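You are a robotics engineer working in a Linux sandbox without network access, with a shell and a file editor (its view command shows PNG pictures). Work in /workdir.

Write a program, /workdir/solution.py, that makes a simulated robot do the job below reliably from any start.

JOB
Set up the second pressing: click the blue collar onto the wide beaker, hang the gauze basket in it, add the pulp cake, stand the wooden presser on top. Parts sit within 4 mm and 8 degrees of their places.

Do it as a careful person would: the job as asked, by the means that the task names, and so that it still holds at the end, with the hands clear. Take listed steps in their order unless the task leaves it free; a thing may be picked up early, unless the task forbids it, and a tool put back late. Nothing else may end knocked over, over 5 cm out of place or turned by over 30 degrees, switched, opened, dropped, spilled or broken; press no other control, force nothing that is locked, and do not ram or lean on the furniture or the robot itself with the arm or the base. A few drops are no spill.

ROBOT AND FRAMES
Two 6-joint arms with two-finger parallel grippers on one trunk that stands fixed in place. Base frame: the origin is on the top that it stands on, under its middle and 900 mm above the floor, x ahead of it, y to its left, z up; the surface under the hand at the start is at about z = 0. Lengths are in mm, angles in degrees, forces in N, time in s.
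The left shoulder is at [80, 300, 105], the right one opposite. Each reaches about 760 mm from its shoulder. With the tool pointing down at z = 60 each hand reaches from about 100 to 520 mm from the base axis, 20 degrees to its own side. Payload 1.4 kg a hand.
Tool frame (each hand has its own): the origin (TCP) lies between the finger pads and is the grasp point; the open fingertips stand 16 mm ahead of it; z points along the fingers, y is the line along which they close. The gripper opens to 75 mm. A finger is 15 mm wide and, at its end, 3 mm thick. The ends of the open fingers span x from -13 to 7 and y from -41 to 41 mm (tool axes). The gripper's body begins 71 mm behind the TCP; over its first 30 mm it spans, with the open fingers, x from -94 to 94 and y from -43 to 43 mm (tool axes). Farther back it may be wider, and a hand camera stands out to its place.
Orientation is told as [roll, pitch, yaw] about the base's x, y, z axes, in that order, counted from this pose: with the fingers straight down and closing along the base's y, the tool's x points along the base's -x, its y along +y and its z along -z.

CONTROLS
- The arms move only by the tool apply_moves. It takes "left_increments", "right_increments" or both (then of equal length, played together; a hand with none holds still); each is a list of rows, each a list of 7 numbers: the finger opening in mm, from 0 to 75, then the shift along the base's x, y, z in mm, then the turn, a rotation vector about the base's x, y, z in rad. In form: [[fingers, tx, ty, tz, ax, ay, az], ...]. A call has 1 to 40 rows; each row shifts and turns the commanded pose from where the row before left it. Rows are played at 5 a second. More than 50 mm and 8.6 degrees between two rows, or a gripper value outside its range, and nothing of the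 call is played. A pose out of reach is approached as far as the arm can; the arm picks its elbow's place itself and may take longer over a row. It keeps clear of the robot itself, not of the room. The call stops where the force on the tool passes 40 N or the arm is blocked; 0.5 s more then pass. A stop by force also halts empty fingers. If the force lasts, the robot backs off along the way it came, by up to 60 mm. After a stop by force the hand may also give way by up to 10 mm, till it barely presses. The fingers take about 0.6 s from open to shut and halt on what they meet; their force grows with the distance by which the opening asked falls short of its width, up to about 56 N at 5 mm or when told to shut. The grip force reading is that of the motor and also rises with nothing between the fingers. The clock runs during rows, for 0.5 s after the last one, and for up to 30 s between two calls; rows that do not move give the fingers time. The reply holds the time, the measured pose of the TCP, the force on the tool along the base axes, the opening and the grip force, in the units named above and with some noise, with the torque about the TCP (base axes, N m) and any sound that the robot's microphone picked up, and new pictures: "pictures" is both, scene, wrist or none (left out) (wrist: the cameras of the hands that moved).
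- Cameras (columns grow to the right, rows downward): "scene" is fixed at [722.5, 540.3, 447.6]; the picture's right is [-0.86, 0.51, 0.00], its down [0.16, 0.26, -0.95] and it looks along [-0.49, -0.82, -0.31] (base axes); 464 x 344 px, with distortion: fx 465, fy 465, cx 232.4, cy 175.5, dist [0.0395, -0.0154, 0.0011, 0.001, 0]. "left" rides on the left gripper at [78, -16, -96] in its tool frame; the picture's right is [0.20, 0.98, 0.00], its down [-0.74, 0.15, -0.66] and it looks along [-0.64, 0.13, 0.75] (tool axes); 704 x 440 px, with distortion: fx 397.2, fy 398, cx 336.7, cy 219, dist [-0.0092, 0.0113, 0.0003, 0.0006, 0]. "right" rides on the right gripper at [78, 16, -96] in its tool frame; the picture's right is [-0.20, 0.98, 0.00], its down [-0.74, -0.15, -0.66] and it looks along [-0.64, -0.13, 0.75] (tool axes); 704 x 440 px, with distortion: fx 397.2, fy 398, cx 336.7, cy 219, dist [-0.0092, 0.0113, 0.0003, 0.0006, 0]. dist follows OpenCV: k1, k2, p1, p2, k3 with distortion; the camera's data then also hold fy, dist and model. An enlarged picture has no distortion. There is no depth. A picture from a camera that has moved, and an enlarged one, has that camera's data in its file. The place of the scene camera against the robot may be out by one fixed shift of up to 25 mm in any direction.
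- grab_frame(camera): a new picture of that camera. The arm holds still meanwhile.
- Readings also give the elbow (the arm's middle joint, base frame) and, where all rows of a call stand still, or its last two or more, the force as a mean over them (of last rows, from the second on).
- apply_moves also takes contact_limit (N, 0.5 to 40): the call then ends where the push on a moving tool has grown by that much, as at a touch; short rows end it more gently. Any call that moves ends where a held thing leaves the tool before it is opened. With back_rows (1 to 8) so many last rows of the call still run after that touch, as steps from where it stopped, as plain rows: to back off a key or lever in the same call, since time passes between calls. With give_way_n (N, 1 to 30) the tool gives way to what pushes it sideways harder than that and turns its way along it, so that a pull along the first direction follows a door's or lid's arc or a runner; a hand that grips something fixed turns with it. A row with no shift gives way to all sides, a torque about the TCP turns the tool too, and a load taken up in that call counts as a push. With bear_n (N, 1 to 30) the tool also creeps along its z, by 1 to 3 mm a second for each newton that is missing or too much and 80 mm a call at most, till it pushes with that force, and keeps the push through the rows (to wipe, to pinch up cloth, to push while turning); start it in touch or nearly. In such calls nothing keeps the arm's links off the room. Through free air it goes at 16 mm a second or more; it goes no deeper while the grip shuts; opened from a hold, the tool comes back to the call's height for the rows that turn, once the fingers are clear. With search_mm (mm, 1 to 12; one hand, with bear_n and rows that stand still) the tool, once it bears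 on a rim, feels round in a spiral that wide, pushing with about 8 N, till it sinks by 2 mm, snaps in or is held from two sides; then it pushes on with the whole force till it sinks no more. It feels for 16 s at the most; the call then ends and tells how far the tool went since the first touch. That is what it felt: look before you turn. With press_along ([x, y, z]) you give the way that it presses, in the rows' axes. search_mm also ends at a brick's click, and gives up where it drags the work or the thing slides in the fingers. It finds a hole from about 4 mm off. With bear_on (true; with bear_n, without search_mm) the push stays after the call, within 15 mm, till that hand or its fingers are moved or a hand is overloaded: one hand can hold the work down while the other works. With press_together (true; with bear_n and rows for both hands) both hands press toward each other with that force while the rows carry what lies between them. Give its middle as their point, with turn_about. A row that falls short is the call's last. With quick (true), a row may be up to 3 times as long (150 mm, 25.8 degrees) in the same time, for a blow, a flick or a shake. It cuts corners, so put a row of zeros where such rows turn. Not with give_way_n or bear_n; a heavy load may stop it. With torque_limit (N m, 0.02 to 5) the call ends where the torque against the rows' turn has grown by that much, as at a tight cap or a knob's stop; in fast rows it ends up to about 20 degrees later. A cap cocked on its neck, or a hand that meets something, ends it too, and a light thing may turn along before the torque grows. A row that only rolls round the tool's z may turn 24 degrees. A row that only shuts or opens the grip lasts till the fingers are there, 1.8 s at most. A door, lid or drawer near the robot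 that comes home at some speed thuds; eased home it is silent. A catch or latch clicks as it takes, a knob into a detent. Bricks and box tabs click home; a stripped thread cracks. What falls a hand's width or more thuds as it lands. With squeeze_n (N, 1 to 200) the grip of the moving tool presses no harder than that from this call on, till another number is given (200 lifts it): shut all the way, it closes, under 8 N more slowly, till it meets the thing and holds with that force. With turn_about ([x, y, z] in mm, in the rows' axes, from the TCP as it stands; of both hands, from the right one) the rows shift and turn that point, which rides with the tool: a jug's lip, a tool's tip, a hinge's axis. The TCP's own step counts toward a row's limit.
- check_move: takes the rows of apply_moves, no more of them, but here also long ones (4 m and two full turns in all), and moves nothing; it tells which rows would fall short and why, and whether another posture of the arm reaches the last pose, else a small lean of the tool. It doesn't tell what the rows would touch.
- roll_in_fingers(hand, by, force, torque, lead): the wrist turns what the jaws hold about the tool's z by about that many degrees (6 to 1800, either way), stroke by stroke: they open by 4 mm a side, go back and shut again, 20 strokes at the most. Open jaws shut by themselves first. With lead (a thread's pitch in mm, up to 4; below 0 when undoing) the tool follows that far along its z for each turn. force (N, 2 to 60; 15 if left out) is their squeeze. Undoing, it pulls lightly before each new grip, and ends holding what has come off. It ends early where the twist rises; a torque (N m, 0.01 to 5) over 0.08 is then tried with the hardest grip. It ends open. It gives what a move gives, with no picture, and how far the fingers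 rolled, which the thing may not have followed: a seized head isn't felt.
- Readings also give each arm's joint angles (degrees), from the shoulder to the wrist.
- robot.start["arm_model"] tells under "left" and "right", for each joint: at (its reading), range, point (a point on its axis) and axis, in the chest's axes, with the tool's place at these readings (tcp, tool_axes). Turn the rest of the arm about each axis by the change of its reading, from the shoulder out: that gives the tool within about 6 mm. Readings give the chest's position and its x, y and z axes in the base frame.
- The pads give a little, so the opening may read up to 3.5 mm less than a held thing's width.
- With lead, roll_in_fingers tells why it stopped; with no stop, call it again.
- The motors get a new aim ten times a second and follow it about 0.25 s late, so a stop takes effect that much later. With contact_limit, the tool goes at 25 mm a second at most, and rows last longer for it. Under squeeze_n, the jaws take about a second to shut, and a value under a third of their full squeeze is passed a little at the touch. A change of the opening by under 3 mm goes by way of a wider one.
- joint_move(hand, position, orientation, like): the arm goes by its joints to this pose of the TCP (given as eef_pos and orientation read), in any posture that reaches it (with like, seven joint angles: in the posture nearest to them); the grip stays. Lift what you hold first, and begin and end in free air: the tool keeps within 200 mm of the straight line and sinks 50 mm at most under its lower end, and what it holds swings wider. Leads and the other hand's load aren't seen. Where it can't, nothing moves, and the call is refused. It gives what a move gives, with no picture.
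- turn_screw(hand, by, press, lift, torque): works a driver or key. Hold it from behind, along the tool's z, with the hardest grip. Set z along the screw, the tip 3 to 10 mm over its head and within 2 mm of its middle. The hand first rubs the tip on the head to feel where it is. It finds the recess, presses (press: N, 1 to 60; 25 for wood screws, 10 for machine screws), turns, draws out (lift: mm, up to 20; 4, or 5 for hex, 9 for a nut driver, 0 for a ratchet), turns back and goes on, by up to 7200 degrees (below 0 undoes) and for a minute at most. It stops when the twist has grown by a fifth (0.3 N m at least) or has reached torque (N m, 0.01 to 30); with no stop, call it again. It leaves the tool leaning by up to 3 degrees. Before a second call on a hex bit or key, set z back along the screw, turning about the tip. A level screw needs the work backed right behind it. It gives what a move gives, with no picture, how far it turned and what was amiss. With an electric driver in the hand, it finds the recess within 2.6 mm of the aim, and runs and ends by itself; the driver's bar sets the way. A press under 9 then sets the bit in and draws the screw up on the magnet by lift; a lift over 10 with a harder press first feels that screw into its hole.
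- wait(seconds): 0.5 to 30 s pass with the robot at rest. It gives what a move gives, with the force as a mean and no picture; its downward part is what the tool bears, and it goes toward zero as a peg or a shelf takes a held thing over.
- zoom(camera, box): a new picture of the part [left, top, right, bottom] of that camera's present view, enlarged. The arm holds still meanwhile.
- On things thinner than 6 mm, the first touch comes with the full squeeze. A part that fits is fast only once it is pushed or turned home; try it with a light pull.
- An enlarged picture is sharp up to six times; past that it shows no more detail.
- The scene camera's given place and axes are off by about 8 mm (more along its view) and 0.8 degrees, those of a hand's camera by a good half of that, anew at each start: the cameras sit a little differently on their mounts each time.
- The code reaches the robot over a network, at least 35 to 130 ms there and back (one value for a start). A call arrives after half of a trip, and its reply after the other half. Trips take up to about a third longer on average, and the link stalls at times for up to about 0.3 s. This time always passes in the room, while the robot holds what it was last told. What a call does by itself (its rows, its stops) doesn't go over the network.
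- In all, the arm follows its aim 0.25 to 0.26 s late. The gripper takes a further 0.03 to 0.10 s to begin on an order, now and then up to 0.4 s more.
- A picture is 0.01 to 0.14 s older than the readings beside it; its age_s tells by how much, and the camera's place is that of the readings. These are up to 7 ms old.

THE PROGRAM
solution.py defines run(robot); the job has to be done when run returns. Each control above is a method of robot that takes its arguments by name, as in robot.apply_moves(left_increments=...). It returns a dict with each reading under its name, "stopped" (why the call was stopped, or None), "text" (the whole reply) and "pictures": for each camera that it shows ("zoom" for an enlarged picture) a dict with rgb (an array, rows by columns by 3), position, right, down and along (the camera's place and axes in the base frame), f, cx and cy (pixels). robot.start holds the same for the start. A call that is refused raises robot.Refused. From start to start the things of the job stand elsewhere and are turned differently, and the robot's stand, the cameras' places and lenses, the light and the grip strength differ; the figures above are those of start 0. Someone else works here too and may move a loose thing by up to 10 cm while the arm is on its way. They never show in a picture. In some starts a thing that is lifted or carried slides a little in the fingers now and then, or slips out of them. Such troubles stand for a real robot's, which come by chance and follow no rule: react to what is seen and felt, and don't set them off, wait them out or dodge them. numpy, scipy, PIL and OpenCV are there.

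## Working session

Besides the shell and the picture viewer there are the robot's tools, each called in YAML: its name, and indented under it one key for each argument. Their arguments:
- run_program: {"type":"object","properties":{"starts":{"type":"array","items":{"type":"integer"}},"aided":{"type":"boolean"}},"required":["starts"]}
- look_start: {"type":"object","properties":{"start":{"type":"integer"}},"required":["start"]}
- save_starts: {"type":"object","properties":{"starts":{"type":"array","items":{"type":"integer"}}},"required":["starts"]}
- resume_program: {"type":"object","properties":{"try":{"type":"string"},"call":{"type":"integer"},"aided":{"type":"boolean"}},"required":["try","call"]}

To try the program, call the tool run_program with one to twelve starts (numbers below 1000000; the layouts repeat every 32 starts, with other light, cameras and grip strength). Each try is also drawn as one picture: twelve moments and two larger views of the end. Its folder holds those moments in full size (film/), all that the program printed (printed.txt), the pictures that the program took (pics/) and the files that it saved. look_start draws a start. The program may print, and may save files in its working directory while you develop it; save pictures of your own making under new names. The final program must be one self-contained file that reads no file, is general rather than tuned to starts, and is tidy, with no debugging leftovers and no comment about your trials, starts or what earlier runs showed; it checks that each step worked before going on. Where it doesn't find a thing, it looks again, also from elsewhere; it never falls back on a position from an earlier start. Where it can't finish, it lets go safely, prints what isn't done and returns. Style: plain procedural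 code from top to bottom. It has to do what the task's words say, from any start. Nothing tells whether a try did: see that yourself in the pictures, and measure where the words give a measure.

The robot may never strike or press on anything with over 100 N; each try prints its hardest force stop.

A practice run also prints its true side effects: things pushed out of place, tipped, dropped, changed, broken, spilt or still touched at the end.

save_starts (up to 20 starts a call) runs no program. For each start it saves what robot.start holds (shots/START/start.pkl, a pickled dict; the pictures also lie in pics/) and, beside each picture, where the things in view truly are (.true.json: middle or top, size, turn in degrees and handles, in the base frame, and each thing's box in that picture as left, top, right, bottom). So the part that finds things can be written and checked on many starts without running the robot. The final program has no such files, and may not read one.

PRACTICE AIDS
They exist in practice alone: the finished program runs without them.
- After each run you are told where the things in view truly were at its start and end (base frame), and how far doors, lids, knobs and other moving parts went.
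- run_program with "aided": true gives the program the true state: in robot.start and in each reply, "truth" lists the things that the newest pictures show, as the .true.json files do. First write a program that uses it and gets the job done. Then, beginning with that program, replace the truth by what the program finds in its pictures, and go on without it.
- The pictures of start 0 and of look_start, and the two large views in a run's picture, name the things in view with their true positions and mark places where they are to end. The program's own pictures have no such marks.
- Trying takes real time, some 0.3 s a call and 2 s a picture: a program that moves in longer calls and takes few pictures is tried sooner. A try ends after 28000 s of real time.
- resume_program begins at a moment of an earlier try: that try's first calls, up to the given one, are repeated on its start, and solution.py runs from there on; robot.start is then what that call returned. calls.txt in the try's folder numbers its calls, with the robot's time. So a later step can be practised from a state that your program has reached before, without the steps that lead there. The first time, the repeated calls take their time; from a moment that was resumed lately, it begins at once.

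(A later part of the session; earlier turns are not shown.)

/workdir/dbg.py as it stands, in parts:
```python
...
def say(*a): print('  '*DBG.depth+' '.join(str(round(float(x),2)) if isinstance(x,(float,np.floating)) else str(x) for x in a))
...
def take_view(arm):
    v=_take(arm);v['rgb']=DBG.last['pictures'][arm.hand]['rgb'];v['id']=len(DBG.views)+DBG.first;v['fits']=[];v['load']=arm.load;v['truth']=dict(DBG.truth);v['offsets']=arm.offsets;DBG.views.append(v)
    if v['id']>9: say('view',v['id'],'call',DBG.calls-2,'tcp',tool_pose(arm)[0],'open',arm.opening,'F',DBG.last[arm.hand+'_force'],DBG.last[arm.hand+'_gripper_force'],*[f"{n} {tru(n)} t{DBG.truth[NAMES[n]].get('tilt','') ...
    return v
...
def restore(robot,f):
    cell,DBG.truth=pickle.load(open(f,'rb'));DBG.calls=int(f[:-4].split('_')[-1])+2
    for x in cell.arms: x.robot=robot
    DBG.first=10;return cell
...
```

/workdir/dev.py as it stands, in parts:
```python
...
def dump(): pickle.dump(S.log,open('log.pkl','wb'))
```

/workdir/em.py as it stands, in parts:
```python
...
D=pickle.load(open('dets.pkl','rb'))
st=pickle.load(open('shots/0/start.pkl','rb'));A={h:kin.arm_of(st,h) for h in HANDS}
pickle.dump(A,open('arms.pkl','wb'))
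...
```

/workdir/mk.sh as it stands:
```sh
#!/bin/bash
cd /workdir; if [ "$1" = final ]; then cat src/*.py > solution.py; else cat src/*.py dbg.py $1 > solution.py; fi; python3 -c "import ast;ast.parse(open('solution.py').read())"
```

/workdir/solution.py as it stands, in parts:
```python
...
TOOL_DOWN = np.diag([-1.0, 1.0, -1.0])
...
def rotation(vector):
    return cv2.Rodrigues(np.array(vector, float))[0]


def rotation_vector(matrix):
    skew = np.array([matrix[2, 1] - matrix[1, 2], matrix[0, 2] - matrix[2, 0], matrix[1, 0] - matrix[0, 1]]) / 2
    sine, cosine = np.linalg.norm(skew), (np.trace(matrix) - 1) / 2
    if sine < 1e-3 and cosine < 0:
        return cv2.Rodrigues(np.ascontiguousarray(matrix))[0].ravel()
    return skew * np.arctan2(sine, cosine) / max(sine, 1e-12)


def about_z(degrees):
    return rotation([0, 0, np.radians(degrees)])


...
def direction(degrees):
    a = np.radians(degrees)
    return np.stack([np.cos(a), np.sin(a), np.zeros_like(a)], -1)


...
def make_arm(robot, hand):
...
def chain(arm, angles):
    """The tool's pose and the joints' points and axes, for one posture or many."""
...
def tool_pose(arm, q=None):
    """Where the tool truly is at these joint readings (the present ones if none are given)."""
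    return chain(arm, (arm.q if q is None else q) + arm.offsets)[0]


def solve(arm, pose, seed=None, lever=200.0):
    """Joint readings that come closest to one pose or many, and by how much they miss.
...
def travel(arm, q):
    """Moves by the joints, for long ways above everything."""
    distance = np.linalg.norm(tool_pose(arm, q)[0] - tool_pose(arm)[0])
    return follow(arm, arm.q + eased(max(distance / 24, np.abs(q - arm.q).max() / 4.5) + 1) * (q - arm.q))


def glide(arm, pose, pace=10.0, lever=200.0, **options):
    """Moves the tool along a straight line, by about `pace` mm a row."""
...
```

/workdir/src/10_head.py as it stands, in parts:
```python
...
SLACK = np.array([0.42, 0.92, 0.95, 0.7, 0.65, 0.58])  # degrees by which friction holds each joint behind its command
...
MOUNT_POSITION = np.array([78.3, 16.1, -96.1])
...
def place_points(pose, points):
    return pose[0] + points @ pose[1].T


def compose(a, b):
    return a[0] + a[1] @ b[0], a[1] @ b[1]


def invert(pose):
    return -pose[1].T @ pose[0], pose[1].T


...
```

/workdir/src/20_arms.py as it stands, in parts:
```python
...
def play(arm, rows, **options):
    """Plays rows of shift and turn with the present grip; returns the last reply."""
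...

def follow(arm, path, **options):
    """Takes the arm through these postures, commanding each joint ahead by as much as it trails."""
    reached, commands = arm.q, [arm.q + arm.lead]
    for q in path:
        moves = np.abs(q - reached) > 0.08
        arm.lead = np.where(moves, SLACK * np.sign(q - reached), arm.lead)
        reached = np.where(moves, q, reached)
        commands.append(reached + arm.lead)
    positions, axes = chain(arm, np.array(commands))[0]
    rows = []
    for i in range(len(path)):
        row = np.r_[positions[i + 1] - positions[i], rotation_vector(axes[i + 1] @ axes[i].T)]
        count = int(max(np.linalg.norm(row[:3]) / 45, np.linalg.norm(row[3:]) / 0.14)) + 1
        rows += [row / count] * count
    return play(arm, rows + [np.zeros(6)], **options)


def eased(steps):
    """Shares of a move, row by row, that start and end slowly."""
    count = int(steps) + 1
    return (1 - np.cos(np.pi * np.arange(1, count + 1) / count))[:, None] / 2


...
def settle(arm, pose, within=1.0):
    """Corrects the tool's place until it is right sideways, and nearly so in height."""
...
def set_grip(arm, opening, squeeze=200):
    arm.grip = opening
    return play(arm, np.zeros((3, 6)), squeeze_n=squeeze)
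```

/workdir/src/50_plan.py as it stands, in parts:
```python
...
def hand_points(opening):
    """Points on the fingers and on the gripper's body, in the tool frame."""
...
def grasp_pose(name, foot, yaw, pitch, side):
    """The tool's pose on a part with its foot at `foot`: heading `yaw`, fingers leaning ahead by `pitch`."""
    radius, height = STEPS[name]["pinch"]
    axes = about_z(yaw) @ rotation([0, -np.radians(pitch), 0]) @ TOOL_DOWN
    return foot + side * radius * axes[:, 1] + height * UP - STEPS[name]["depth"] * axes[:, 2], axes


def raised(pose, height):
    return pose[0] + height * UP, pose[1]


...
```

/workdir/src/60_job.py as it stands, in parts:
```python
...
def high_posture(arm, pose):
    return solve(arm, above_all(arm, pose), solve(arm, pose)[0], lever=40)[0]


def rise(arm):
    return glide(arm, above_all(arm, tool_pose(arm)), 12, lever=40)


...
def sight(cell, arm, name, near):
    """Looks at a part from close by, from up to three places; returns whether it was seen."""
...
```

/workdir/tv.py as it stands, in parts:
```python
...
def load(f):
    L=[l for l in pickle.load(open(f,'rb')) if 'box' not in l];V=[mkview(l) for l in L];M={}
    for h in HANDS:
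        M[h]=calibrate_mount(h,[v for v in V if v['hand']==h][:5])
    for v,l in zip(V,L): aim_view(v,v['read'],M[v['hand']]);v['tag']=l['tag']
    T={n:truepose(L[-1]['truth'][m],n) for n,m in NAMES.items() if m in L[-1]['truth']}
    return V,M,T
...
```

run_program:
  starts: [41]
  aided: true

```text
start 41: the program ran to its end; ended at 250 s after 167 calls; force stops 0; side effects: none; picture: runs/017_start41/film.png
truly, at the start (base frame, mm): wide steel beaker middle [228.0, -185.0, 40.0], turned -90.0 degrees; gauze basket middle [211.0, -354.0, 30.0], turned -94.0 degrees; pulp cake middle [383.0, -283.0, 15.0], turned -88.0 degrees; wooden presser middle [345.0, -155.0, 39.0], turned -90.0 degrees; blue collar middle [135.0, -9.0, 8.0], turned 93.0 degrees; steel saucer middle [383.0, -283.0, 4.0], turned -88.0 degrees; square bowl middle [341.0, 217.0, 32.0], turned -78.0 degrees; steel tumbler middle [344.0, -387.0, 53.0], turned -90.0 degrees; mixer speed dial middle [524.0, -256.0, 89.0], turned to -0.0 degrees (shut 0.0, open 105.0); square plate middle [296.0, 256.0, 8.0], turned -85.0 degrees; teaspoon middle [500.0, 365.0, 7.0], turned -6.0 degrees; mixer cord middle [497.0, -423.0, 18.0]; chilli paste bowl middle [235.0, 197.0, 18.0], turned -90.0 degrees; mixer grinder middle [628.0, -302.0, 100.0], turned -132.0 degrees; mixer coupler middle [628.0, -302.0, 184.0], turned to -0.0 degrees (shut 0.0, open 360.0); coconut pulp middle [511.0, 60.0, 67.0]
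truly, at the end (base frame, mm): wide steel beaker middle [228.0, -185.0, 40.0], turned -90.0 degrees; gauze basket middle [213.0, -349.0, 30.0], turned -71.0 degrees; pulp cake middle [383.0, -283.0, 15.0], turned -88.0 degrees; wooden presser middle [345.0, -155.0, 39.0], turned -90.0 degrees; blue collar middle [135.0, -9.0, 8.0], turned 93.0 degrees; steel tumbler middle [344.0, -387.0, 53.0], turned -90.0 degrees; steel saucer middle [383.0, -283.0, 4.0], turned -88.0 degrees; square bowl middle [341.0, 217.0, 32.0], turned -78.0 degrees; square plate middle [296.0, 256.0, 8.0], turned -85.0 degrees; chilli paste bowl middle [235.0, 197.0, 18.0], turned -90.0 degrees; peeled garlic clove middle [210.0, -528.0, 8.0]; garlic bowl middle [220.0, -530.0, 12.0], turned -90.0 degrees; peeled garlic clove middle [230.0, -531.0, 8.0]; mixer speed dial middle [524.0, -256.0, 89.0], turned to -0.0 degrees (shut 0.0, open 105.0); mixer cord middle [497.0, -423.0, 18.0]; teaspoon middle [500.0, 365.0, 7.0], turned -6.0 degrees
truly, parts that move: mixer speed dial turns from 0 (shut) to 105 (open) degrees: -0 at the start, -0 to -0 on the way, -0 at the end; mixer coupler turns from 0 (shut) to 360 (open) degrees: -0 at the start, -0 to -0 on the way, -0 at the end; kitchen scale tare button slides from 0 (shut) to 2 (open) mm: -0 at the start, -0 to -0 on the way, -0 at the end; mixer reset button slides from 0 (shut) to 3 (open) mm: -0 at the start, -0 to -0 on the way, -0 at the end
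[ 228. -185.    0.] t0
    fit basket seen 0.93 sup 0.89 [ 185.6 -323.8    0. ] tilt [0.9 0.2] moved [-1.6  0.3  0.2] err [-19.4   1.5   0. ]
view 23 call 99 tcp [ 183.9 -361.1   76.3] open 26.0 F [1.2, -1.8, 1.4] 0.0 beaker [ 228. -185.    0.] t0
view 24 call 101 tcp [ 184.1 -360.5   76.3] open 0.0 F [1.0, -1.3, 0.6] 33.3 beaker [ 228. -185.    0.] t0 basket [ 205.  -325.2    0. ] t0
view 25 call 103 tcp [ 184.6 -361.6   89.5] open 0.0 F [-0.7, 1.6, -2.2] 33.2 beaker [ 228. -185.    0.] t0 basket [ 205.  -325.2    0. ] t0
===== -3 200 0 -1
> sight basket t 229
  view 26 call 108 tcp [ 139.7 -374.9  164.8] open 26.1 F [0.7, 0.4, -2.7] 0.1 beaker [ 228. -185.    0.] t0
    fit basket seen 0.94 sup 0.95 [ 187.  -313.8   -0.3] tilt [0.8 0. ] moved [-1.8 -0.  -0.3] err [-19.6   2.2  -0.3]
view 27 call 119 tcp [ 187.5 -352.8   86.5] open 26.1 F [0.9, 0.1, 1.8] 0.0 beaker [ 228. -185.    0.] t0
view 28 call 121 tcp [ 187.7 -352.3   86.1] open 0.0 F [0.9, 0.2, 1.4] 44.2 beaker [ 228. -185.    0.] t0 basket [ 206.6 -316.1    0. ] t0
view 29 call 123 tcp [ 186.3 -353.1   86.9] open 0.0 F [-1.2, 0.7, -1.9] 43.5 beaker [ 228. -185.    0.] t0 basket [ 206.6 -316.1    0. ] t0
===== 1 200 45 -1
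> sight basket t 260
  view 30 call 128 tcp [ 203.1 -380.5  145. ] open 25.6 F [-0.9, -0.3, -2.3] 0.0 beaker [ 228. -185.    0.] t0
    fit basket seen 1.0 sup 0.91 [ 188.2 -315.5    0.3] tilt [0.7 0.1] moved [ 2.1  4.1 -6.3] err [-18.4   0.6   0.3]
view 31 call 137 tcp [ 213.6 -344.1   66.7] open 25.6 F [-0.1, 0.5, -1.3] 0.0 beaker [ 228. -185.    0.] t0
view 32 call 139 tcp [ 213.9 -344.4   66.7] open 3.5 F [-0.9, 0.5, 0.3] 57.3 beaker [ 228. -185.    0.] t0 basket [ 206.4 -316.4   -1. ] t1
view 33 call 141 tcp [ 213.2 -341.8   88.6] open 3.5 F [0.3, -0.5, -2.1] 56.8 beaker [ 228. -185.    0.] t0 basket [ 205.4 -316.4   20. ] t1
===== 1 200 20 1
> sight basket t 297
  view 34 call 146 tcp [ 170.6 -249.7  147.7] open 26.2 F [0.9, -1.4, 1.6] 0.1 beaker [ 228. -185.    0.] t0
    fit basket seen 1.0 sup 0.82 [ 182.1 -313.1   -0.4] tilt [ 0.2 -0.7] moved [ 4.1 -2.6 -7.8] err [-19.4   2.3  -0.4]
view 35 call 160 tcp [ 167.5 -277.3  106.6] open 26.2 F [1.5, -0.2, 1.6] 0.1 beaker [ 228. -185.    0.] t0
view 36 call 162 tcp [ 167.2 -277.4  106.1] open 0.0 F [1.1, 0.6, 0.8] 41.1 beaker [ 228. -185.    0.] t0 basket [ 201.4 -315.4    0. ] t0
view 37 call 164 tcp [ 167.2 -277.4  106.1] open 0.0 F [0.0, 0.4, 2.3] 40.2 beaker [ 228. -185.    0.] t0 basket [ 201.4 -315.4    0. ] t0
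done 335
```

```bash
cd /workdir && grep -v -e 'fit ' -e '> sight' runs/017_start41/printed.txt | sed 's/beaker \[[^]]*\] t0//' | cut -c1-150 | tail -n +9
```

```text
===== 0 200 0 -1
  view 10 call 26 tcp [ 152.1 -374.2  163. ] open 26.0 F [0.8, 1.5, 1.5] 0.1 
view 11 call 36 tcp [ 190.9 -357.1   76.7] open 26.0 F [0.0, 0.8, 1.5] 0.0 
view 12 call 38 tcp [ 190.9 -357.1   76.7] open 0.1 F [0.5, 0.7, 1.6] 43.7  basket [ 212.9 -318.5    0. ] t0
view 13 call 40 tcp [ 190.7 -357.    88. ] open 0.1 F [-0.3, 0.3, -2.0] 44.1  basket [ 212.9 -318.5    0. ] t0
===== 3 200 0 -1
  view 14 call 45 tcp [ 145.1 -374.3  166.9] open 26.2 F [0.0, 1.8, -2.2] 0.0 
view 15 call 55 tcp [ 191.2 -356.6   75.1] open 26.2 F [2.5, 0.7, 2.1] 0.0 
view 16 call 57 tcp [ 192.1 -356.9   75.7] open 0.0 F [1.2, -0.7, 3.2] 44.2  basket [ 212.2 -319.5    0. ] t0
view 17 call 59 tcp [ 191.6 -356.7   91.6] open 0.0 F [-1.3, 1.5, -2.4] 44.1  basket [ 212.2 -319.5    0. ] t0
===== 3 25 0 -1
  view 18 call 64 tcp [ 145.9 -371.5  166. ] open 25.8 F [0.0, 0.5, -3.1] 0.0 
view 19 call 78 tcp [ 191.6 -357.9   73.6] open 25.8 F [2.1, 0.7, 2.6] 0.0 
view 20 call 80 tcp [ 191.9 -359.7   73.9] open 1.9 F [-0.1, -0.3, 3.3] 24.6  basket [ 206.2 -324.2    0. ] t0
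STOPPED 81 stopped in row 5 (right hand): the held thing left the tool; the commanded pose is now the measured one [0.2, -0.2, 1.5]
view 21 call 82 tcp [ 192.4 -359.5   91.3] open 0.2 F [1.1, -0.6, 0.8] 43.9  basket [ 205.6 -326.1    0. ] t0
===== 0 25 0 -1
  view 22 call 87 tcp [ 144.4 -375.6  166.4] open 26.0 F [0.8, -0.5, -3.6] 0.0 
view 23 call 99 tcp [ 183.9 -361.1   76.3] open 26.0 F [1.2, -1.8, 1.4] 0.0 
view 24 call 101 tcp [ 184.1 -360.5   76.3] open 0.0 F [1.0, -1.3, 0.6] 33.3  basket [ 205.  -325.2    0. ] t0
view 25 call 103 tcp [ 184.6 -361.6   89.5] open 0.0 F [-0.7, 1.6, -2.2] 33.2  basket [ 205.  -325.2    0. ] t0
===== -3 200 0 -1
  view 26 call 108 tcp [ 139.7 -374.9  164.8] open 26.1 F [0.7, 0.4, -2.7] 0.1 
view 27 call 119 tcp [ 187.5 -352.8   86.5] open 26.1 F [0.9, 0.1, 1.8] 0.0 
view 28 call 121 tcp [ 187.7 -352.3   86.1] open 0.0 F [0.9, 0.2, 1.4] 44.2  basket [ 206.6 -316.1    0. ] t0
view 29 call 123 tcp [ 186.3 -353.1   86.9] open 0.0 F [-1.2, 0.7, -1.9] 43.5  basket [ 206.6 -316.1    0. ] t0
===== 1 200 45 -1
  view 30 call 128 tcp [ 203.1 -380.5  145. ] open 25.6 F [-0.9, -0.3, -2.3] 0.0 
view 31 call 137 tcp [ 213.6 -344.1   66.7] open 25.6 F [-0.1, 0.5, -1.3] 0.0 
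view 32 call 139 tcp [ 213.9 -344.4   66.7] open 3.5 F [-0.9, 0.5, 0.3] 57.3  basket [ 206.4 -316.4   -1. ] t1
view 33 call 141 tcp [ 213.2 -341.8   88.6] open 3.5 F [0.3, -0.5, -2.1] 56.8  basket [ 205.4 -316.4   20. ] t1
===== 1 200 20 1
  view 34 call 146 tcp [ 170.6 -249.7  147.7] open 26.2 F [0.9, -1.4, 1.6] 0.1 
view 35 call 160 tcp [ 167.5 -277.3  106.6] open 26.2 F [1.5, -0.2, 1.6] 0.1 
view 36 call 162 tcp [ 167.2 -277.4  106.1] open 0.0 F [1.1, 0.6, 0.8] 41.1  basket [ 201.4 -315.4    0. ] t0
view 37 call 164 tcp [ 167.2 -277.4  106.1] open 0.0 F [0.0, 0.4, 2.3] 40.2  basket [ 201.4 -315.4    0. ] t0
done 335
```

```bash
cd /workdir && cat > ex10.py <<'E'
def run(robot):
    import pickle,time
    np.set_printoptions(precision=1,suppress=True,linewidth=200)
    arm=make_arm(robot,'right');glide(arm,(tool_pose(arm)[0]+[-30,0,90],rotation([0,-0.26,0])@TOOL_DOWN),20);travel(arm,np.array([10,0,90,75,90,0.]))
    rng=np.random.default_rng(0);out=[];t0=time.time()
    for k in range(260):
        az=rng.uniform(-110,80) if k<200 else rng.uniform(60,100);r=rng.uniform(105,220) if k<200 else rng.uniform(200,350)
        yaw=az+rng.uniform(-95,95);pitch=rng.choice([0,8,15,22]);p=np.r_[60,-300,rng.uniform(18,170)]+r*direction(np.array(az))
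        R=about_z(yaw)@rotation([0,-np.radians(pitch),0])@TOOL_DOWN
        q,m=solve(arm,(p,R))
        if m>1: continue
        P,A=chain(arm,arm.q+arm.lead+np.linspace(0,1,5)[:,None]*(q-arm.q-arm.lead))[0]
        rows=[[30.,*map(float,P[i+1]-P[i]),*map(float,rotation_vector(A[i+1]@A[i].T))] for i in range(4)]
        rp=robot.check_move(right_increments=rows);out.append((q,p,R,{k:v for k,v in rp.items() if k!='pictures'}))
        if len(out)<7: print(round(az),round(r),round(yaw-az),pitch,round(p[2]),out[-1][3])
    pickle.dump(out,open('log.pkl','wb'));print(len(out),time.time()-t0)
E
cat src/*.py ex10.py > solution.py
```

```text
(no output)
```

run_program:
  starts: [41]

```text
start 41: the program ran to its end; ended at 17 s after 244 calls; force stops 0; side effects: none; picture: runs/018_start41/film.png
truly, at the start (base frame, mm): wide steel beaker middle [228.0, -185.0, 40.0], turned -90.0 degrees; gauze basket middle [211.0, -354.0, 30.0], turned -94.0 degrees; pulp cake middle [383.0, -283.0, 15.0], turned -88.0 degrees; wooden presser middle [345.0, -155.0, 39.0], turned -90.0 degrees; blue collar middle [135.0, -9.0, 8.0], turned 93.0 degrees; steel saucer middle [383.0, -283.0, 4.0], turned -88.0 degrees; square bowl middle [341.0, 217.0, 32.0], turned -78.0 degrees; steel tumbler middle [344.0, -387.0, 53.0], turned -90.0 degrees; mixer speed dial middle [524.0, -256.0, 89.0], turned to -0.0 degrees (shut 0.0, open 105.0); square plate middle [296.0, 256.0, 8.0], turned -85.0 degrees; teaspoon middle [500.0, 365.0, 7.0], turned -6.0 degrees; mixer cord middle [497.0, -423.0, 18.0]; chilli paste bowl middle [235.0, 197.0, 18.0], turned -90.0 degrees; mixer grinder middle [628.0, -302.0, 100.0], turned -132.0 degrees; mixer coupler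 middle [628.0, -302.0, 184.0], turned to -0.0 degrees (shut 0.0, open 360.0); coconut pulp middle [511.0, 60.0, 67.0]
truly, at the end (base frame, mm): wide steel beaker middle [228.0, -185.0, 40.0], turned -90.0 degrees; gauze basket middle [211.0, -354.0, 30.0], turned -94.0 degrees; pulp cake middle [383.0, -283.0, 15.0], turned -88.0 degrees; wooden presser middle [345.0, -155.0, 39.0], turned -90.0 degrees; blue collar middle [135.0, -9.0, 8.0], turned 93.0 degrees; square bowl middle [341.0, 217.0, 32.0], turned -78.0 degrees; square plate middle [296.0, 256.0, 8.0], turned -85.0 degrees; teaspoon middle [500.0, 365.0, 7.0], turned -6.0 degrees; steel saucer middle [383.0, -283.0, 4.0], turned -88.0 degrees; steel tumbler middle [344.0, -387.0, 53.0], turned -90.0 degrees; mixer speed dial middle [524.0, -256.0, 89.0], turned to -0.0 degrees (shut 0.0, open 105.0); chilli paste bowl middle [235.0, 197.0, 18.0], turned -90.0 degrees; coconut pulp middle [511.0, 60.0, 67.0]; steel pot middle [513.0, 61.0, 50.0], turned -90.0 degrees; strainer middle [447.0, 6.0, 76.0], turned -139.0 degrees; mixer reset button middle [590.0, -196.0, 86.0], slid to -0.0 (shut 0.0, open 3.0)
truly, parts that move: mixer speed dial turns from 0 (shut) to 105 (open) degrees: -0 at the start, -0 to -0 on the way, -0 at the end; mixer coupler turns from 0 (shut) to 360 (open) degrees: -0 at the start, -0 to -0 on the way, -0 at the end; mixer reset button slides from 0 (shut) to 3 (open) mm: -0 at the start, -0 to -0 on the way, -0 at the end
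63 175 44 0 101 {'stopped': None, 'text': 'every row is in reach', 'every row is in reach': ''}
68 199 -94 8 23 {'stopped': None, 'text': 'every row is in reach', 'every row is in reach': ''}
29 125 69 22 100 {'stopped': None, 'text': 'every row is in reach', 'every row is in reach': ''}
-53 154 -90 0 120 {'stopped': None, 'text': 'every row is in reach', 'every row is in reach': ''}
76 184 29 22 77 {'stopped': None, 'text': 'every row is in reach', 'every row is in reach': ''}
-84 188 5 15 65 {'stopped': None, 'text': 'every row is in reach', 'every row is in reach': ''}
242 54.925647020339966
```

```bash
cd /workdir && cat > a2.py <<'E'
import pickle,glob
exec(''.join(open(f).read() for f in sorted(glob.glob('src/*.py'))))
np.set_printoptions(precision=0,suppress=True,linewidth=200)
st=pickle.load(open('shots/0/start.pkl','rb'));arm=make_arm(SimpleNamespace(start=st),'right')
L=pickle.load(open('runs/018_start41/log.pkl','rb'));rows=[]
for q,p,R,r in L:
    cam=p+R@MOUNT_POSITION;pts=place_points((p,R),hand_points(30)[1]);d=np.linalg.norm(pts[:,:2]-[60,-300],axis=1)
    rows.append((np.linalg.norm(cam[:2]-[60,-300]),cam[2],d.min(),pts[d.argmin(),2],q,r['text']))
for x in sorted(rows,key=lambda x:x[2]):
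    if x[2]<62 or 'every' not in x[5]: print(np.array(x[:4]),x[4],x[5][:170].replace('\n','|'))
print(arm.points)
E
python3 a2.py
```

```text
[63. 90.  5. 69.] [ 54. -52. 155.  58. 101.  30.] right hand would fall short: row 4 (row 4: the arm would meet the robot's body; short by 42.0 mm and 2.0 degrees; no clear posture reaches the last pose from here; it doe
[ 57. 150.   6. 121.] [  3. -48. 141.  68.  99.  24.] every row is in reach
[32. 95.  7. 66.] [ -1. -46. 153.  53.  81. -23.] right hand would fall short: row 3, 4 (row 3: the arm would meet the robot's body; short by 11.0 mm and 1.0 degrees; no clear posture reaches the last pose from here; it 
[ 56. 102.   8. 114.] [-10. -31. 151.  53.  92.  15.] right hand would fall short: row 4 (row 4: the arm would meet the robot's body; short by 32.0 mm and 4.0 degrees; no clear posture reaches the last pose from here; it doe
[ 38. 113.   9.  84.] [-44. -49. 149.  58.  94.  11.] right hand would fall short: row 4 (row 4: the arm would meet the robot's body; short by 53.0 mm and 13.0 degrees; no clear posture reaches the last pose from here; it do
[ 59. 143.  11. 114.] [ 60. -49. 142.  67. 100.  26.] every row is in reach
[19. 91. 11. 98.] [ -1. -47. 154.  51.  88.  -5.] right hand would fall short: row 3, 4 (row 3: the arm would meet the robot's body; short by 16.0 mm and 1.0 degrees; no clear posture reaches the last pose from here)
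[ 18. 202.  12. 174.] [ 15. -40. 128.  77.  86. -15.] every row is in reach
[ 47. 207.  13. 182.] [-87. -28. 128.  79.  90.   9.] every row is in reach
[ 44. 109.  13.  79.] [ 35. -51. 151.  59.  96.  16.] right hand would fall short: row 4 (row 4: the arm would meet the robot's body; short by 44.0 mm and 2.0 degrees; no clear posture reaches the last pose from here; it doe
[ 35. 177.  14. 184.] [-40. -41. 133.  67.  84. -15.] every row is in reach
[ 48. 127.  19. 100.] [-24. -32. 145.  60.  86. -26.] right hand would fall short: row 4 (row 4: the arm would meet the robot's body; short by 54.0 mm and 2.0 degrees; no clear posture reaches the last pose from here; it doe
[ 80. 192.  22. 199.] [-87. -36. 128.  68.  98.  22.] every row is in reach
[ 56. 185.  23. 192.] [-91. -37. 129.  68.  80. -25.] every row is in reach
[ 73. 113.  23. 125.] [-111.  -26.  145.   52.   92.   16.] every row is in reach
[ 56. 205.  28. 181.] [-53. -36. 129.  80.  85. -35.] every row is in reach
[ 55. 241.  28. 216.] [ 65. -22. 118.  84.  90. -18.] every row is in reach
[ 51. 216.  29. 225.] [-50. -31. 122.  74.  90.   1.] every row is in reach
[ 65. 172.  30. 147.] [-113.  -23.  134.   69.   90.   11.] every row is in reach
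[ 63. 205.  31. 217.] [ -7. -26. 125.  74.  87. -23.] every row is in reach
[ 60. 114.  31.  87.] [ 13. -29. 147.  55.  86. -31.] right hand would fall short: row 4 (row 4: the arm would meet the robot's body; short by 46.0 mm and 6.0 degrees; no clear posture reaches the last pose from here; it doe
[ 60. 221.  32. 192.] [ -5. -37. 121.  79.  77. -36.] every row is in reach
[ 85. 168.  33. 142.] [-70. -20. 133.  67.  90.  18.] every row is in reach
[ 52. 212.  33. 224.] [ 55. -27. 123.  75.  90.  -1.] every row is in reach
[ 64. 154.  33. 166.] [ -1. -25. 136.  62.  87. -21.] right hand would fall short: row 4 (row 4: the arm would meet the robot's body; short by 8.0 mm and 0.0 degrees; no clear posture reaches the last pose from here; it does
[ 60. 208.  34. 217.] [-76. -29. 123.  72.  86. -15.] every row is in reach
[ 95. 190.  36. 163.] [-20. -31. 131.  74.  94.  33.] every row is in reach
[ 89. 203.  36. 215.] [ 64. -24. 124.  73.  93.  19.] every row is in reach
[ 63. 196.  37. 168.] [-56. -35. 128.  75.  81. -36.] every row is in reach
[ 73. 219.  37. 226.] [-58. -33. 120.  71.  95.  12.] every row is in reach
[ 59. 211.  39. 220.] [ 25. -29. 123.  72.  90.  -1.] every row is in reach
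[ 86. 137.  41. 149.] [ 59. -22. 138.  57.  92.  16.] every row is in reach
[ 72. 183.  41. 193.] [-52. -28. 128.  66.  85. -21.] every row is in reach
[ 69. 110.  42.  82.] [ 14. -34. 147.  55.  81. -38.] right hand would fall short: row 4 (row 4: the arm would meet the robot's body; short by 11.0 mm and 2.0 degrees; no clear posture reaches the last pose from here; it doe
[100. 224.  42. 195.] [-31. -37. 120.  81. 106.  44.] every row is in reach
[106. 190.  45. 197.] [-50. -32. 126.  66. 101.  29.] every row is in reach
[105. 171.  45. 147.] [ 27. -34. 136.  72.  95.  41.] every row is in reach
[ 77. 116.  45. 126.] [ 18. -26. 142.  50.  84. -24.] right hand would fall short: row 4 (row 4: the arm would meet the robot's body; short by 13.0 mm and 2.0 degrees; no clear posture reaches the last pose from here; it doe
[70. 89. 45. 96.] [ 47. -33. 150.  41.  92.   5.] right hand would fall short: row 4 (row 4: the arm would meet the robot's body; short by 40.0 mm and 5.0 degrees; no clear posture reaches the last pose from here; it doe
[ 94. 208.  46. 215.] [-103.  -30.  121.   68.   97.   18.] every row is in reach
[ 74. 204.  46. 180.] [-60. -32. 128.  78.  85. -41.] every row is in reach
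[ 66. 204.  47. 211.] [ 72. -32. 123.  67.  89.  -3.] every row is in reach
[ 75. 163.  49. 141.] [-47. -36. 136.  69.  80. -42.] every row is in reach
[ 96. 184.  51. 193.] [-89. -26. 127.  65.  94.  16.] every row is in reach
[110. 178.  51. 150.] [-34. -34. 132.  71. 100.  42.] every row is in reach
[ 79. 177.  53. 149.] [-82. -34. 132.  71.  80. -43.] every row is in reach
[ 80. 186.  53. 156.] [-15. -36. 128.  72.  74. -44.] every row is in reach
[ 74. 133.  53. 108.] [-25. -13. 137.  57.  90. -13.] right hand would fall short: row 4 (row 4: the arm would meet the robot's body; short by 12.0 mm and 1.0 degrees; no clear posture reaches the last pose from here; it doe
[ 78. 203.  54. 210.] [-104.  -29.  122.   66.   85.  -14.] every row is in reach
[118. 147.  54. 135.] [ -4. -41. 139.  71. 109.  59.] every row is in reach
[ 85. 174.  56. 152.] [ -3. -36. 134.  73.  78. -50.] every row is in reach
[ 89. 137.  56. 144.] [ 73. -30. 137.  54.  79. -30.] every row is in reach
[118. 180.  56. 187.] [ 80. -31. 128.  66. 104.  37.] every row is in reach
[88. 80. 56. 69.] [-112.  -40.  154.   55.   71.  -59.] right hand would fall short: row 4 (row 4: the arm would meet the robot's body; short by 49.0 mm and 9.0 degrees; no clear posture reaches the last pose from here)
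[ 87. 163.  57. 138.] [-11. -20. 134.  66.  90. -34.] every row is in reach
[117. 207.  57. 178.] [-88. -33. 122.  75. 105.  43.] every row is in reach
[ 79. 119.  58. 128.] [-70. -24. 141.  49.  90.   1.] right hand would fall short: row 4 (row 4: the arm would meet the robot's body; short by 24.0 mm and 6.0 degrees; no clear posture reaches the last pose from here; it doe
[ 83. 230.  60. 237.] [-48. -28. 115.  71.  91.   3.] every row is in reach
[120. 162.  61. 173.] [-52. -20. 131.  62.  94.  27.] every row is in reach
[ 93. 238.  62. 249.] [ 38. -22. 115.  81.  85. -35.] every row is in reach
[111. 144.  70. 119.] [ 64. -31. 145.  67.  90. -59.] right hand would fall short: row 4 (row 4: the arm would meet the robot's body; short by 19.0 mm and 9.0 degrees; no clear posture reaches the last pose from here)
[ 93.  91.  72. 101.] [ 62. -18. 144.  39.  90.   1.] right hand would fall short: row 4 (row 4: the arm would meet the robot's body; short by 6.0 mm and 1.0 degrees; no clear posture reaches the last pose from here; it does
[165. 151.  73. 141.] [ 58. -36. 141.  74.  98.  84.] right hand would fall short: row 4 (row 4: the arm would meet the robot's body; short by 14.0 mm and 2.0 degrees; no clear posture reaches the last pose from here; it doe
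[146. 121.  80. 104.] [  4. -31. 146.  61.  97.  62.] right hand would fall short: row 4 (row 4: the arm would meet the robot's body; short by 4.0 mm and 1.0 degrees; no clear posture reaches the last pose from here; it does
[146.  92.  85.  71.] [-93. -31. 148.  54. 110.  63.] right hand would fall short: row 4 (row 4: the arm would meet the robot's body; short by 24.0 mm and 9.0 degrees; no clear posture reaches the last pose from here; it doe
[129.  80.  96.  68.] [ 69. -28. 149.  52.  69. -70.] right hand would fall short: row 4 (row 4: the arm would meet the robot's body; short by 20.0 mm and 9.0 degrees; no clear posture reaches the last pose from here; it doe
[152. 139. 109. 114.] [ 91.  -1. 124.  56.  90.  18.] right hand would fall short: row 4 (row 4: the arm would meet the robot's body; short by 22.0 mm and 4.0 degrees; no clear posture reaches the last pose from here; it doe
[164. 221. 148. 196.] [ 94.   3. 101.  75.  90.  -3.] right hand would fall short: row 4 (row 4: the arm would meet the robot's body; short by 14.0 mm and 3.0 degrees; no clear posture reaches the last pose from here; it doe
[182. 104. 151. 116.] [ 84.   5. 123.  45.  86. -27.] right hand would fall short: row 4 (row 4: the arm would meet the robot's body; short by 17.0 mm and 5.0 degrees; no clear posture reaches the last pose from here; it doe
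[184. 219. 153. 231.] [101.  -4. 105.  73.  84. -45.] right hand would fall short: row 4 (row 4: the arm would meet the robot's body; short by 21.0 mm and 8.0 degrees; no clear posture reaches the last pose from here; it doe
[177. 139. 153. 114.] [ 85.   8. 114.  57.  90. -17.] right hand would fall short: row 4 (row 4: the arm would meet the robot's body; short by 7.0 mm and 2.0 degrees; no clear posture reaches the last pose from here; it does
[213. 221. 184. 196.] [101.   2. 102.  76.  90. -52.] right hand would fall short: row 4 (row 4: the arm would meet the robot's body; short by 31.0 mm and 11.0 degrees; no clear posture reaches the last pose from here; it do
[215. 131. 186. 106.] [ 91.  15. 108.  57.  90. -27.] right hand would fall short: row 4 (row 4: the arm would meet the robot's body; short by 32.0 mm and 9.0 degrees; no clear posture reaches the last pose from here)
[233. 241. 186. 252.] [96.  9. 87. 77. 93. 23.] right hand would fall short: row 4 (row 4: the arm would meet the robot's body; short by 22.0 mm and 3.0 degrees; no clear posture reaches the last pose from here)
[238. 236. 207. 211.] [104.  -2. 103.  79.  90. -73.] right hand would fall short: row 4 (row 4: the arm would meet the robot's body; short by 23.0 mm and 9.0 degrees; no clear posture reaches the last pose from here; it doe
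[281.  92. 220.  81.] [ 77.   2. 124.  51. 112.  78.] right hand would fall short: row 4 (row 4: the arm would meet the robot's body; short by 15.0 mm and 1.0 degrees; no clear posture reaches the last pose from here; it doe
[284.  91. 222.  98.] [ 98.   7. 119.  43. 109.  58.] right hand would fall short: row 4 (row 4: the arm would meet the robot's body; short by 39.0 mm and 3.0 degrees; no clear posture reaches the last pose from here)
[266. 218. 236. 198.] [102.   3.  99.  77.  82. -76.] right hand would fall short: row 4 (row 4: the arm would meet the robot's body; short by 37.0 mm and 14.0 degrees; no clear posture reaches the last pose from here; it do
[264. 148. 238. 123.] [ 90.  26.  90.  65.  90. -22.] right hand would fall short: row 4 (row 4: the arm would meet the robot's body; short by 12.0 mm and 3.0 degrees; no clear posture reaches the last pose from here; it doe
[318. 169. 259. 179.] [ 94.  10.  99.  66. 104.  69.] right hand would fall short: row 4 (row 4: the arm would meet the robot's body; short by 74.0 mm and 2.0 degrees; no clear posture reaches the last pose from here; it doe
[333. 234. 274. 209.] [86. 16. 84. 81. 90. 68.] right hand would fall short: row 4 (row 4: the arm would meet the robot's body; short by 29.0 mm and 1.0 degrees; no clear posture reaches the last pose from here; it doe
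[[  60. -300.   64.]
 [  80. -300.  105.]
 [ 193. -299.  344.]
 [ 445. -297.  364.]
 [ 483. -296.  290.]
 [ 443. -296.  255.]]
```

```bash
cd /workdir && python3 - <<'E'
s=open('src/20_arms.py').read()
a=s.index('def follow(');b=s.index('def eased(')
s=s[:a]+'''def rows_through(arm, commands):
    """The shifts and turns that take the commanded pose from each posture to the next."""
    positions, axes = chain(arm, np.array(commands))[0]
    return [np.r_[positions[i + 1] - positions[i], rotation_vector(axes[i + 1] @ axes[i].T)]
            for i in range(len(commands) - 1)]


def follow(arm, path, **options):
    """Takes the arm through these postures, commanding each joint ahead by as much as it trails."""
    reached, commands = arm.q, [arm.q + arm.lead]
    for q in path:
        moves = np.abs(q - reached) > 0.08
        arm.lead = np.where(moves, SLACK * np.sign(q - reached), np.clip(arm.lead, -SLACK, SLACK))
        reached = np.where(moves, q, reached)
        commands.append(reached + arm.lead)
    rows = []
    for row in rows_through(arm, commands):
        count = int(max(np.linalg.norm(row[:3]) / 45, np.linalg.norm(row[3:]) / 0.14)) + 1
        rows += [row / count] * count
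    reply = play(arm, rows + [np.zeros(6)], **options)
    if not reply["stopped"] and np.abs(reached - arm.q).max() > 1.2:
        arm.lead = commands[-1] - arm.q
    return reply


def can_reach(arm, postures):
    """Whether the arm can go through these postures without meeting the robot itself."""
    way = np.vstack([np.linspace(a, b, 4)[1:] for a, b in zip([arm.q, *postures], postures)])
    rows = [[float(arm.grip), *map(float, row)] for row in rows_through(arm, [arm.q + arm.lead, *way])]
    return "fall short" not in arm.robot.check_move(**{arm.hand + "_increments": rows})["text"]


'''+s[b:]
open('src/20_arms.py','w').write(s)
E
ls runs/017_start41/*.pkl
cat > ex9.py <<'E'
def _run(robot):
    import glob
    cell=restore(robot,glob.glob('/workdir/runs/017_start41/cp_s*')[0]);arm=cell.arms[1];name='basket'
    for dz,sq,yaw,side in[(0,25,45,-1),(3,25,45,-1),(-3,25,45,-1),(0,200,45,-1),(4,200,45,-1),(-3,200,45,-1),(1,40,60,-1)]:
        say('=====',dz,sq,yaw,side)
        g=lambda:raised(grasp_pose(name,cell.poses[name][0]*[1,1,0],yaw,8,side),dz)
        arm.grip=26;sight(cell,arm,name,high_posture(arm,g()));travel(arm,high_posture(arm,g()));glide(arm,raised(g(),25));settle(arm,raised(g(),25));glide(arm,g(),5);settle(arm,g(),.8)
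        say('want',g()[0]);set_grip(arm,0,sq);arm.load=name,compose(invert(tool_pose(arm)),cell.poses[name]);take_view(arm)
        glide(arm,raised(g(),25),5);take_view(arm);glide(arm,g(),5);set_grip(arm,20);arm.load=None;rise(arm)
E
./mk.sh ex9.py; sed -n 20,28p runs/017_start41/calls.txt | cut -c1-150
```

```text
runs/017_start41/cp_s_24.pkl
runs/017_start41/views.pkl
20 42.2 s apply_moves
21 42.9 s apply_moves
22 45.1 s apply_moves
23 45.9 s apply_moves
24 51.8 s apply_moves
25 78.3 s apply_moves
26 79.1 s apply_moves
27 81.2 s apply_moves
28 83.2 s apply_moves
```

resume_program:
  try: "017_start41"
  call: 24
  aided: true

```text
start 41: the program ran to its end; ended at 215 s after 109 calls; force stops 0; side effects: none; picture: runs/019_start41/film.png
truly, at the start (base frame, mm): wide steel beaker middle [228.0, -185.0, 40.0], turned -90.0 degrees; gauze basket middle [211.0, -354.0, 30.0], turned -94.0 degrees; pulp cake middle [383.0, -283.0, 15.0], turned -88.0 degrees; wooden presser middle [345.0, -155.0, 39.0], turned -90.0 degrees; blue collar middle [135.0, -9.0, 8.0], turned 93.0 degrees; steel saucer middle [383.0, -283.0, 4.0], turned -88.0 degrees; square bowl middle [341.0, 217.0, 32.0], turned -78.0 degrees; steel tumbler middle [344.0, -387.0, 53.0], turned -90.0 degrees; mixer speed dial middle [524.0, -256.0, 89.0], turned to -0.0 degrees (shut 0.0, open 105.0); square plate middle [296.0, 256.0, 8.0], turned -85.0 degrees; teaspoon middle [500.0, 365.0, 7.0], turned -6.0 degrees; mixer cord middle [497.0, -423.0, 18.0]; chilli paste bowl middle [235.0, 197.0, 18.0], turned -90.0 degrees; mixer grinder middle [628.0, -302.0, 100.0], turned -132.0 degrees; mixer coupler middle [628.0, -302.0, 184.0], turned to -0.0 degrees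 (shut 0.0, open 360.0); coconut pulp middle [511.0, 60.0, 67.0]
truly, at the end (base frame, mm): wide steel beaker middle [228.0, -185.0, 40.0], turned -90.0 degrees; gauze basket middle [202.0, -353.0, 30.0], turned -80.0 degrees; pulp cake middle [383.0, -283.0, 15.0], turned -88.0 degrees; wooden presser middle [345.0, -155.0, 39.0], turned -90.0 degrees; blue collar middle [135.0, -9.0, 8.0], turned 93.0 degrees; steel tumbler middle [344.0, -387.0, 53.0], turned -90.0 degrees; steel saucer middle [383.0, -283.0, 4.0], turned -88.0 degrees; peeled garlic clove middle [210.0, -528.0, 8.0]; garlic bowl middle [220.0, -530.0, 12.0], turned -90.0 degrees; peeled garlic clove middle [230.0, -531.0, 8.0]; square bowl middle [341.0, 217.0, 32.0], turned -78.0 degrees; square plate middle [296.0, 256.0, 8.0], turned -85.0 degrees; chilli paste bowl middle [235.0, 197.0, 18.0], turned -90.0 degrees; mixer cord middle [497.0, -423.0, 18.0]; mixer speed dial middle [524.0, -256.0, 89.0], turned to -0.0 degrees (shut 0.0, open 105.0); teaspoon middle [500.0, 365.0, 7.0], turned -6.0 degrees
truly, parts that move: mixer speed dial turns from 0 (shut) to 105 (open) degrees: -0 at the start, -0 to -0 on the way, -0 at the end; mixer coupler turns from 0 (shut) to 360 (open) degrees: -0 at the start, -0 to -0 on the way, -0 at the end; kitchen scale tare button slides from 0 (shut) to 2 (open) mm: -0 at the start, -0 to -0 on the way, -0 at the end
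28. -185.    0.] t0 basket [ 201.7 -317.8   -8. ] t5
view 18 call 64 tcp [ 212.5 -353.8   84.1] open 3.3 F [-1.1, 1.3, -3.1] 21.6 beaker [ 228. -185.    0.] t0 basket [ 207.8 -326.    19. ] t1
===== 0 200 45 -1
> sight basket t 147
  view 19 call 69 tcp [ 219.9 -392.6  152.4] open 25.9 F [-2.5, 1.4, -2.4] 0.0 beaker [ 228. -185.    0.] t0
    fit basket seen 1.0 sup 0.87 [ 183.8 -324.7    0.5] tilt [1.1 0.4] moved [-1.5 -0.3 -0.1] err [-21.6   0.2   0.5]
want [ 208.7 -351.9   63.9]
view 20 call 78 tcp [ 209.1 -351.4   64.9] open 2.7 F [3.6, 0.9, 0.9] 57.2 beaker [ 228. -185.    0.] t0 basket [ 205.4 -324.9   -2. ] t1
view 21 call 80 tcp [ 208.4 -351.7   88.3] open 2.7 F [-0.7, -0.2, -2.3] 56.6 beaker [ 228. -185.    0.] t0 basket [ 204.4 -324.9   21. ] t2
===== 4 200 45 -1
> sight basket t 179
  view 22 call 85 tcp [ 184.8 -389.8  157.5] open 25.8 F [1.6, 0.4, 2.9] 0.0 beaker [ 228. -185.    0.] t0
    fit basket seen 0.91 sup 0.95 [ 178.4 -323.7   -3. ] tilt [0.7 0.6] moved [-2.3 -3.1  3.7] err [-22.1   0.3  -3. ]
want [ 204.3 -352.    67.9]
view 23 call 95 tcp [ 204.  -352.9   70.4] open 1.8 F [1.1, 0.5, -0.1] 56.9 beaker [ 228. -185.    0.] t0 basket [ 200.8 -326.     0. ] t0
view 24 call 97 tcp [ 203.6 -351.6   89.3] open 1.8 F [-3.6, 0.5, -3.1] 57.4 beaker [ 228. -185.    0.] t0 basket [ 199.2 -325.2   18. ] t1
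===== -3 200 45 -1
> sight basket t 210
  view 25 call 102 tcp [ 214.8 -389.9  152. ] open 25.8 F [-1.9, 2.1, -2.5] 0.0 beaker [ 228. -185.    0.] t0
    fit basket seen 1.0 sup 0.91 [ 172.9 -319.8    0.7] tilt [0.8 0.3] moved [-0.3  2.  -3.6] err [-24.    1.2   0.7]
want [ 199.3 -347.4   60.9]
view 26 call 112 tcp [ 197.7 -347.6   60.6] open 3.3 F [-0.5, 3.3, 7.6] 57.2 beaker [ 228. -185.    0.] t0 basket [ 193.4 -317.9   -8. ] t5
view 27 call 114 tcp [ 200.4 -348.2   86.1] open 3.2 F [0.4, -1.0, -3.1] 56.7 beaker [ 228. -185.    0.] t0 basket [ 198.1 -320.8   20. ] t3
===== 1 40 60 -1
> sight basket t 239
  view 28 call 119 tcp [ 235.6 -383.1  159.3] open 26.3 F [-0.2, 2.2, -2.4] 0.1 beaker [ 228. -185.    0.] t0
    fit basket seen 0.92 sup 0.85 [ 171.1 -318.5   -0.7] tilt [0.4 0.5] moved [-1.4  0.  -1.2] err [-20.7  -0.5  -0.7]
want [ 203.7 -338.5   64.9]
view 29 call 128 tcp [ 203.1 -339.3   62.2] open 3.5 F [0.9, 0.7, 2.2] 38.3 beaker [ 228. -185.    0.] t0 basket [ 192.8 -320.    -2. ] t1
view 30 call 130 tcp [ 203.6 -337.3   92. ] open 3.5 F [-0.3, -0.5, -3.1] 38.0 beaker [ 228. -185.    0.] t0 basket [ 193.8 -318.    27. ] t1
done 271
```

```bash
cd /workdir && grep -v -e 'fit ' -e '> sight' -e 'open 2[56]' runs/019*/printed.txt | sed 's/beaker \[[^]]*\] t0//' | cut -c1-150
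```

```text
===== 0 25 45 -1
want [ 220.3 -349.6   63.9]
view 11 call 33 tcp [ 219.3 -348.    65.2] open 3.9 F [3.0, -1.8, 1.0] 24.0  basket [ 211.4 -321.5   -1. ] t0
view 12 call 35 tcp [ 221.5 -350.3   88. ] open 3.9 F [0.6, 1.0, -2.8] 24.6  basket [ 214.4 -322.5   22. ] t0
===== 3 25 45 -1
want [ 214.2 -350.7   66.9]
view 14 call 48 tcp [ 213.6 -349.2   67.7] open 3.2 F [2.6, -0.9, 1.4] 24.0  basket [ 206.3 -323.7   -1. ] t1
view 15 call 50 tcp [ 215.1 -351.8   90.4] open 3.2 F [1.1, 1.6, -4.0] 23.9  basket [ 208.3 -324.7   21. ] t1
===== -3 25 45 -1
want [ 209.2 -350.3   60.9]
view 17 call 62 tcp [ 206.4 -346.6   61.6] open 3.8 F [-1.8, -0.7, 1.3] 24.2  basket [ 201.7 -317.8   -8. ] t5
view 18 call 64 tcp [ 212.5 -353.8   84.1] open 3.3 F [-1.1, 1.3, -3.1] 21.6  basket [ 207.8 -326.    19. ] t1
===== 0 200 45 -1
want [ 208.7 -351.9   63.9]
view 20 call 78 tcp [ 209.1 -351.4   64.9] open 2.7 F [3.6, 0.9, 0.9] 57.2  basket [ 205.4 -324.9   -2. ] t1
view 21 call 80 tcp [ 208.4 -351.7   88.3] open 2.7 F [-0.7, -0.2, -2.3] 56.6  basket [ 204.4 -324.9   21. ] t2
===== 4 200 45 -1
want [ 204.3 -352.    67.9]
view 23 call 95 tcp [ 204.  -352.9   70.4] open 1.8 F [1.1, 0.5, -0.1] 56.9  basket [ 200.8 -326.     0. ] t0
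view 24 call 97 tcp [ 203.6 -351.6   89.3] open 1.8 F [-3.6, 0.5, -3.1] 57.4  basket [ 199.2 -325.2   18. ] t1
===== -3 200 45 -1
want [ 199.3 -347.4   60.9]
view 26 call 112 tcp [ 197.7 -347.6   60.6] open 3.3 F [-0.5, 3.3, 7.6] 57.2  basket [ 193.4 -317.9   -8. ] t5
view 27 call 114 tcp [ 200.4 -348.2   86.1] open 3.2 F [0.4, -1.0, -3.1] 56.7  basket [ 198.1 -320.8   20. ] t3
===== 1 40 60 -1
want [ 203.7 -338.5   64.9]
view 29 call 128 tcp [ 203.1 -339.3   62.2] open 3.5 F [0.9, 0.7, 2.2] 38.3  basket [ 192.8 -320.    -2. ] t1
view 30 call 130 tcp [ 203.6 -337.3   92. ] open 3.5 F [-0.3, -0.5, -3.1] 38.0  basket [ 193.8 -318.    27. ] t1
done 271
```

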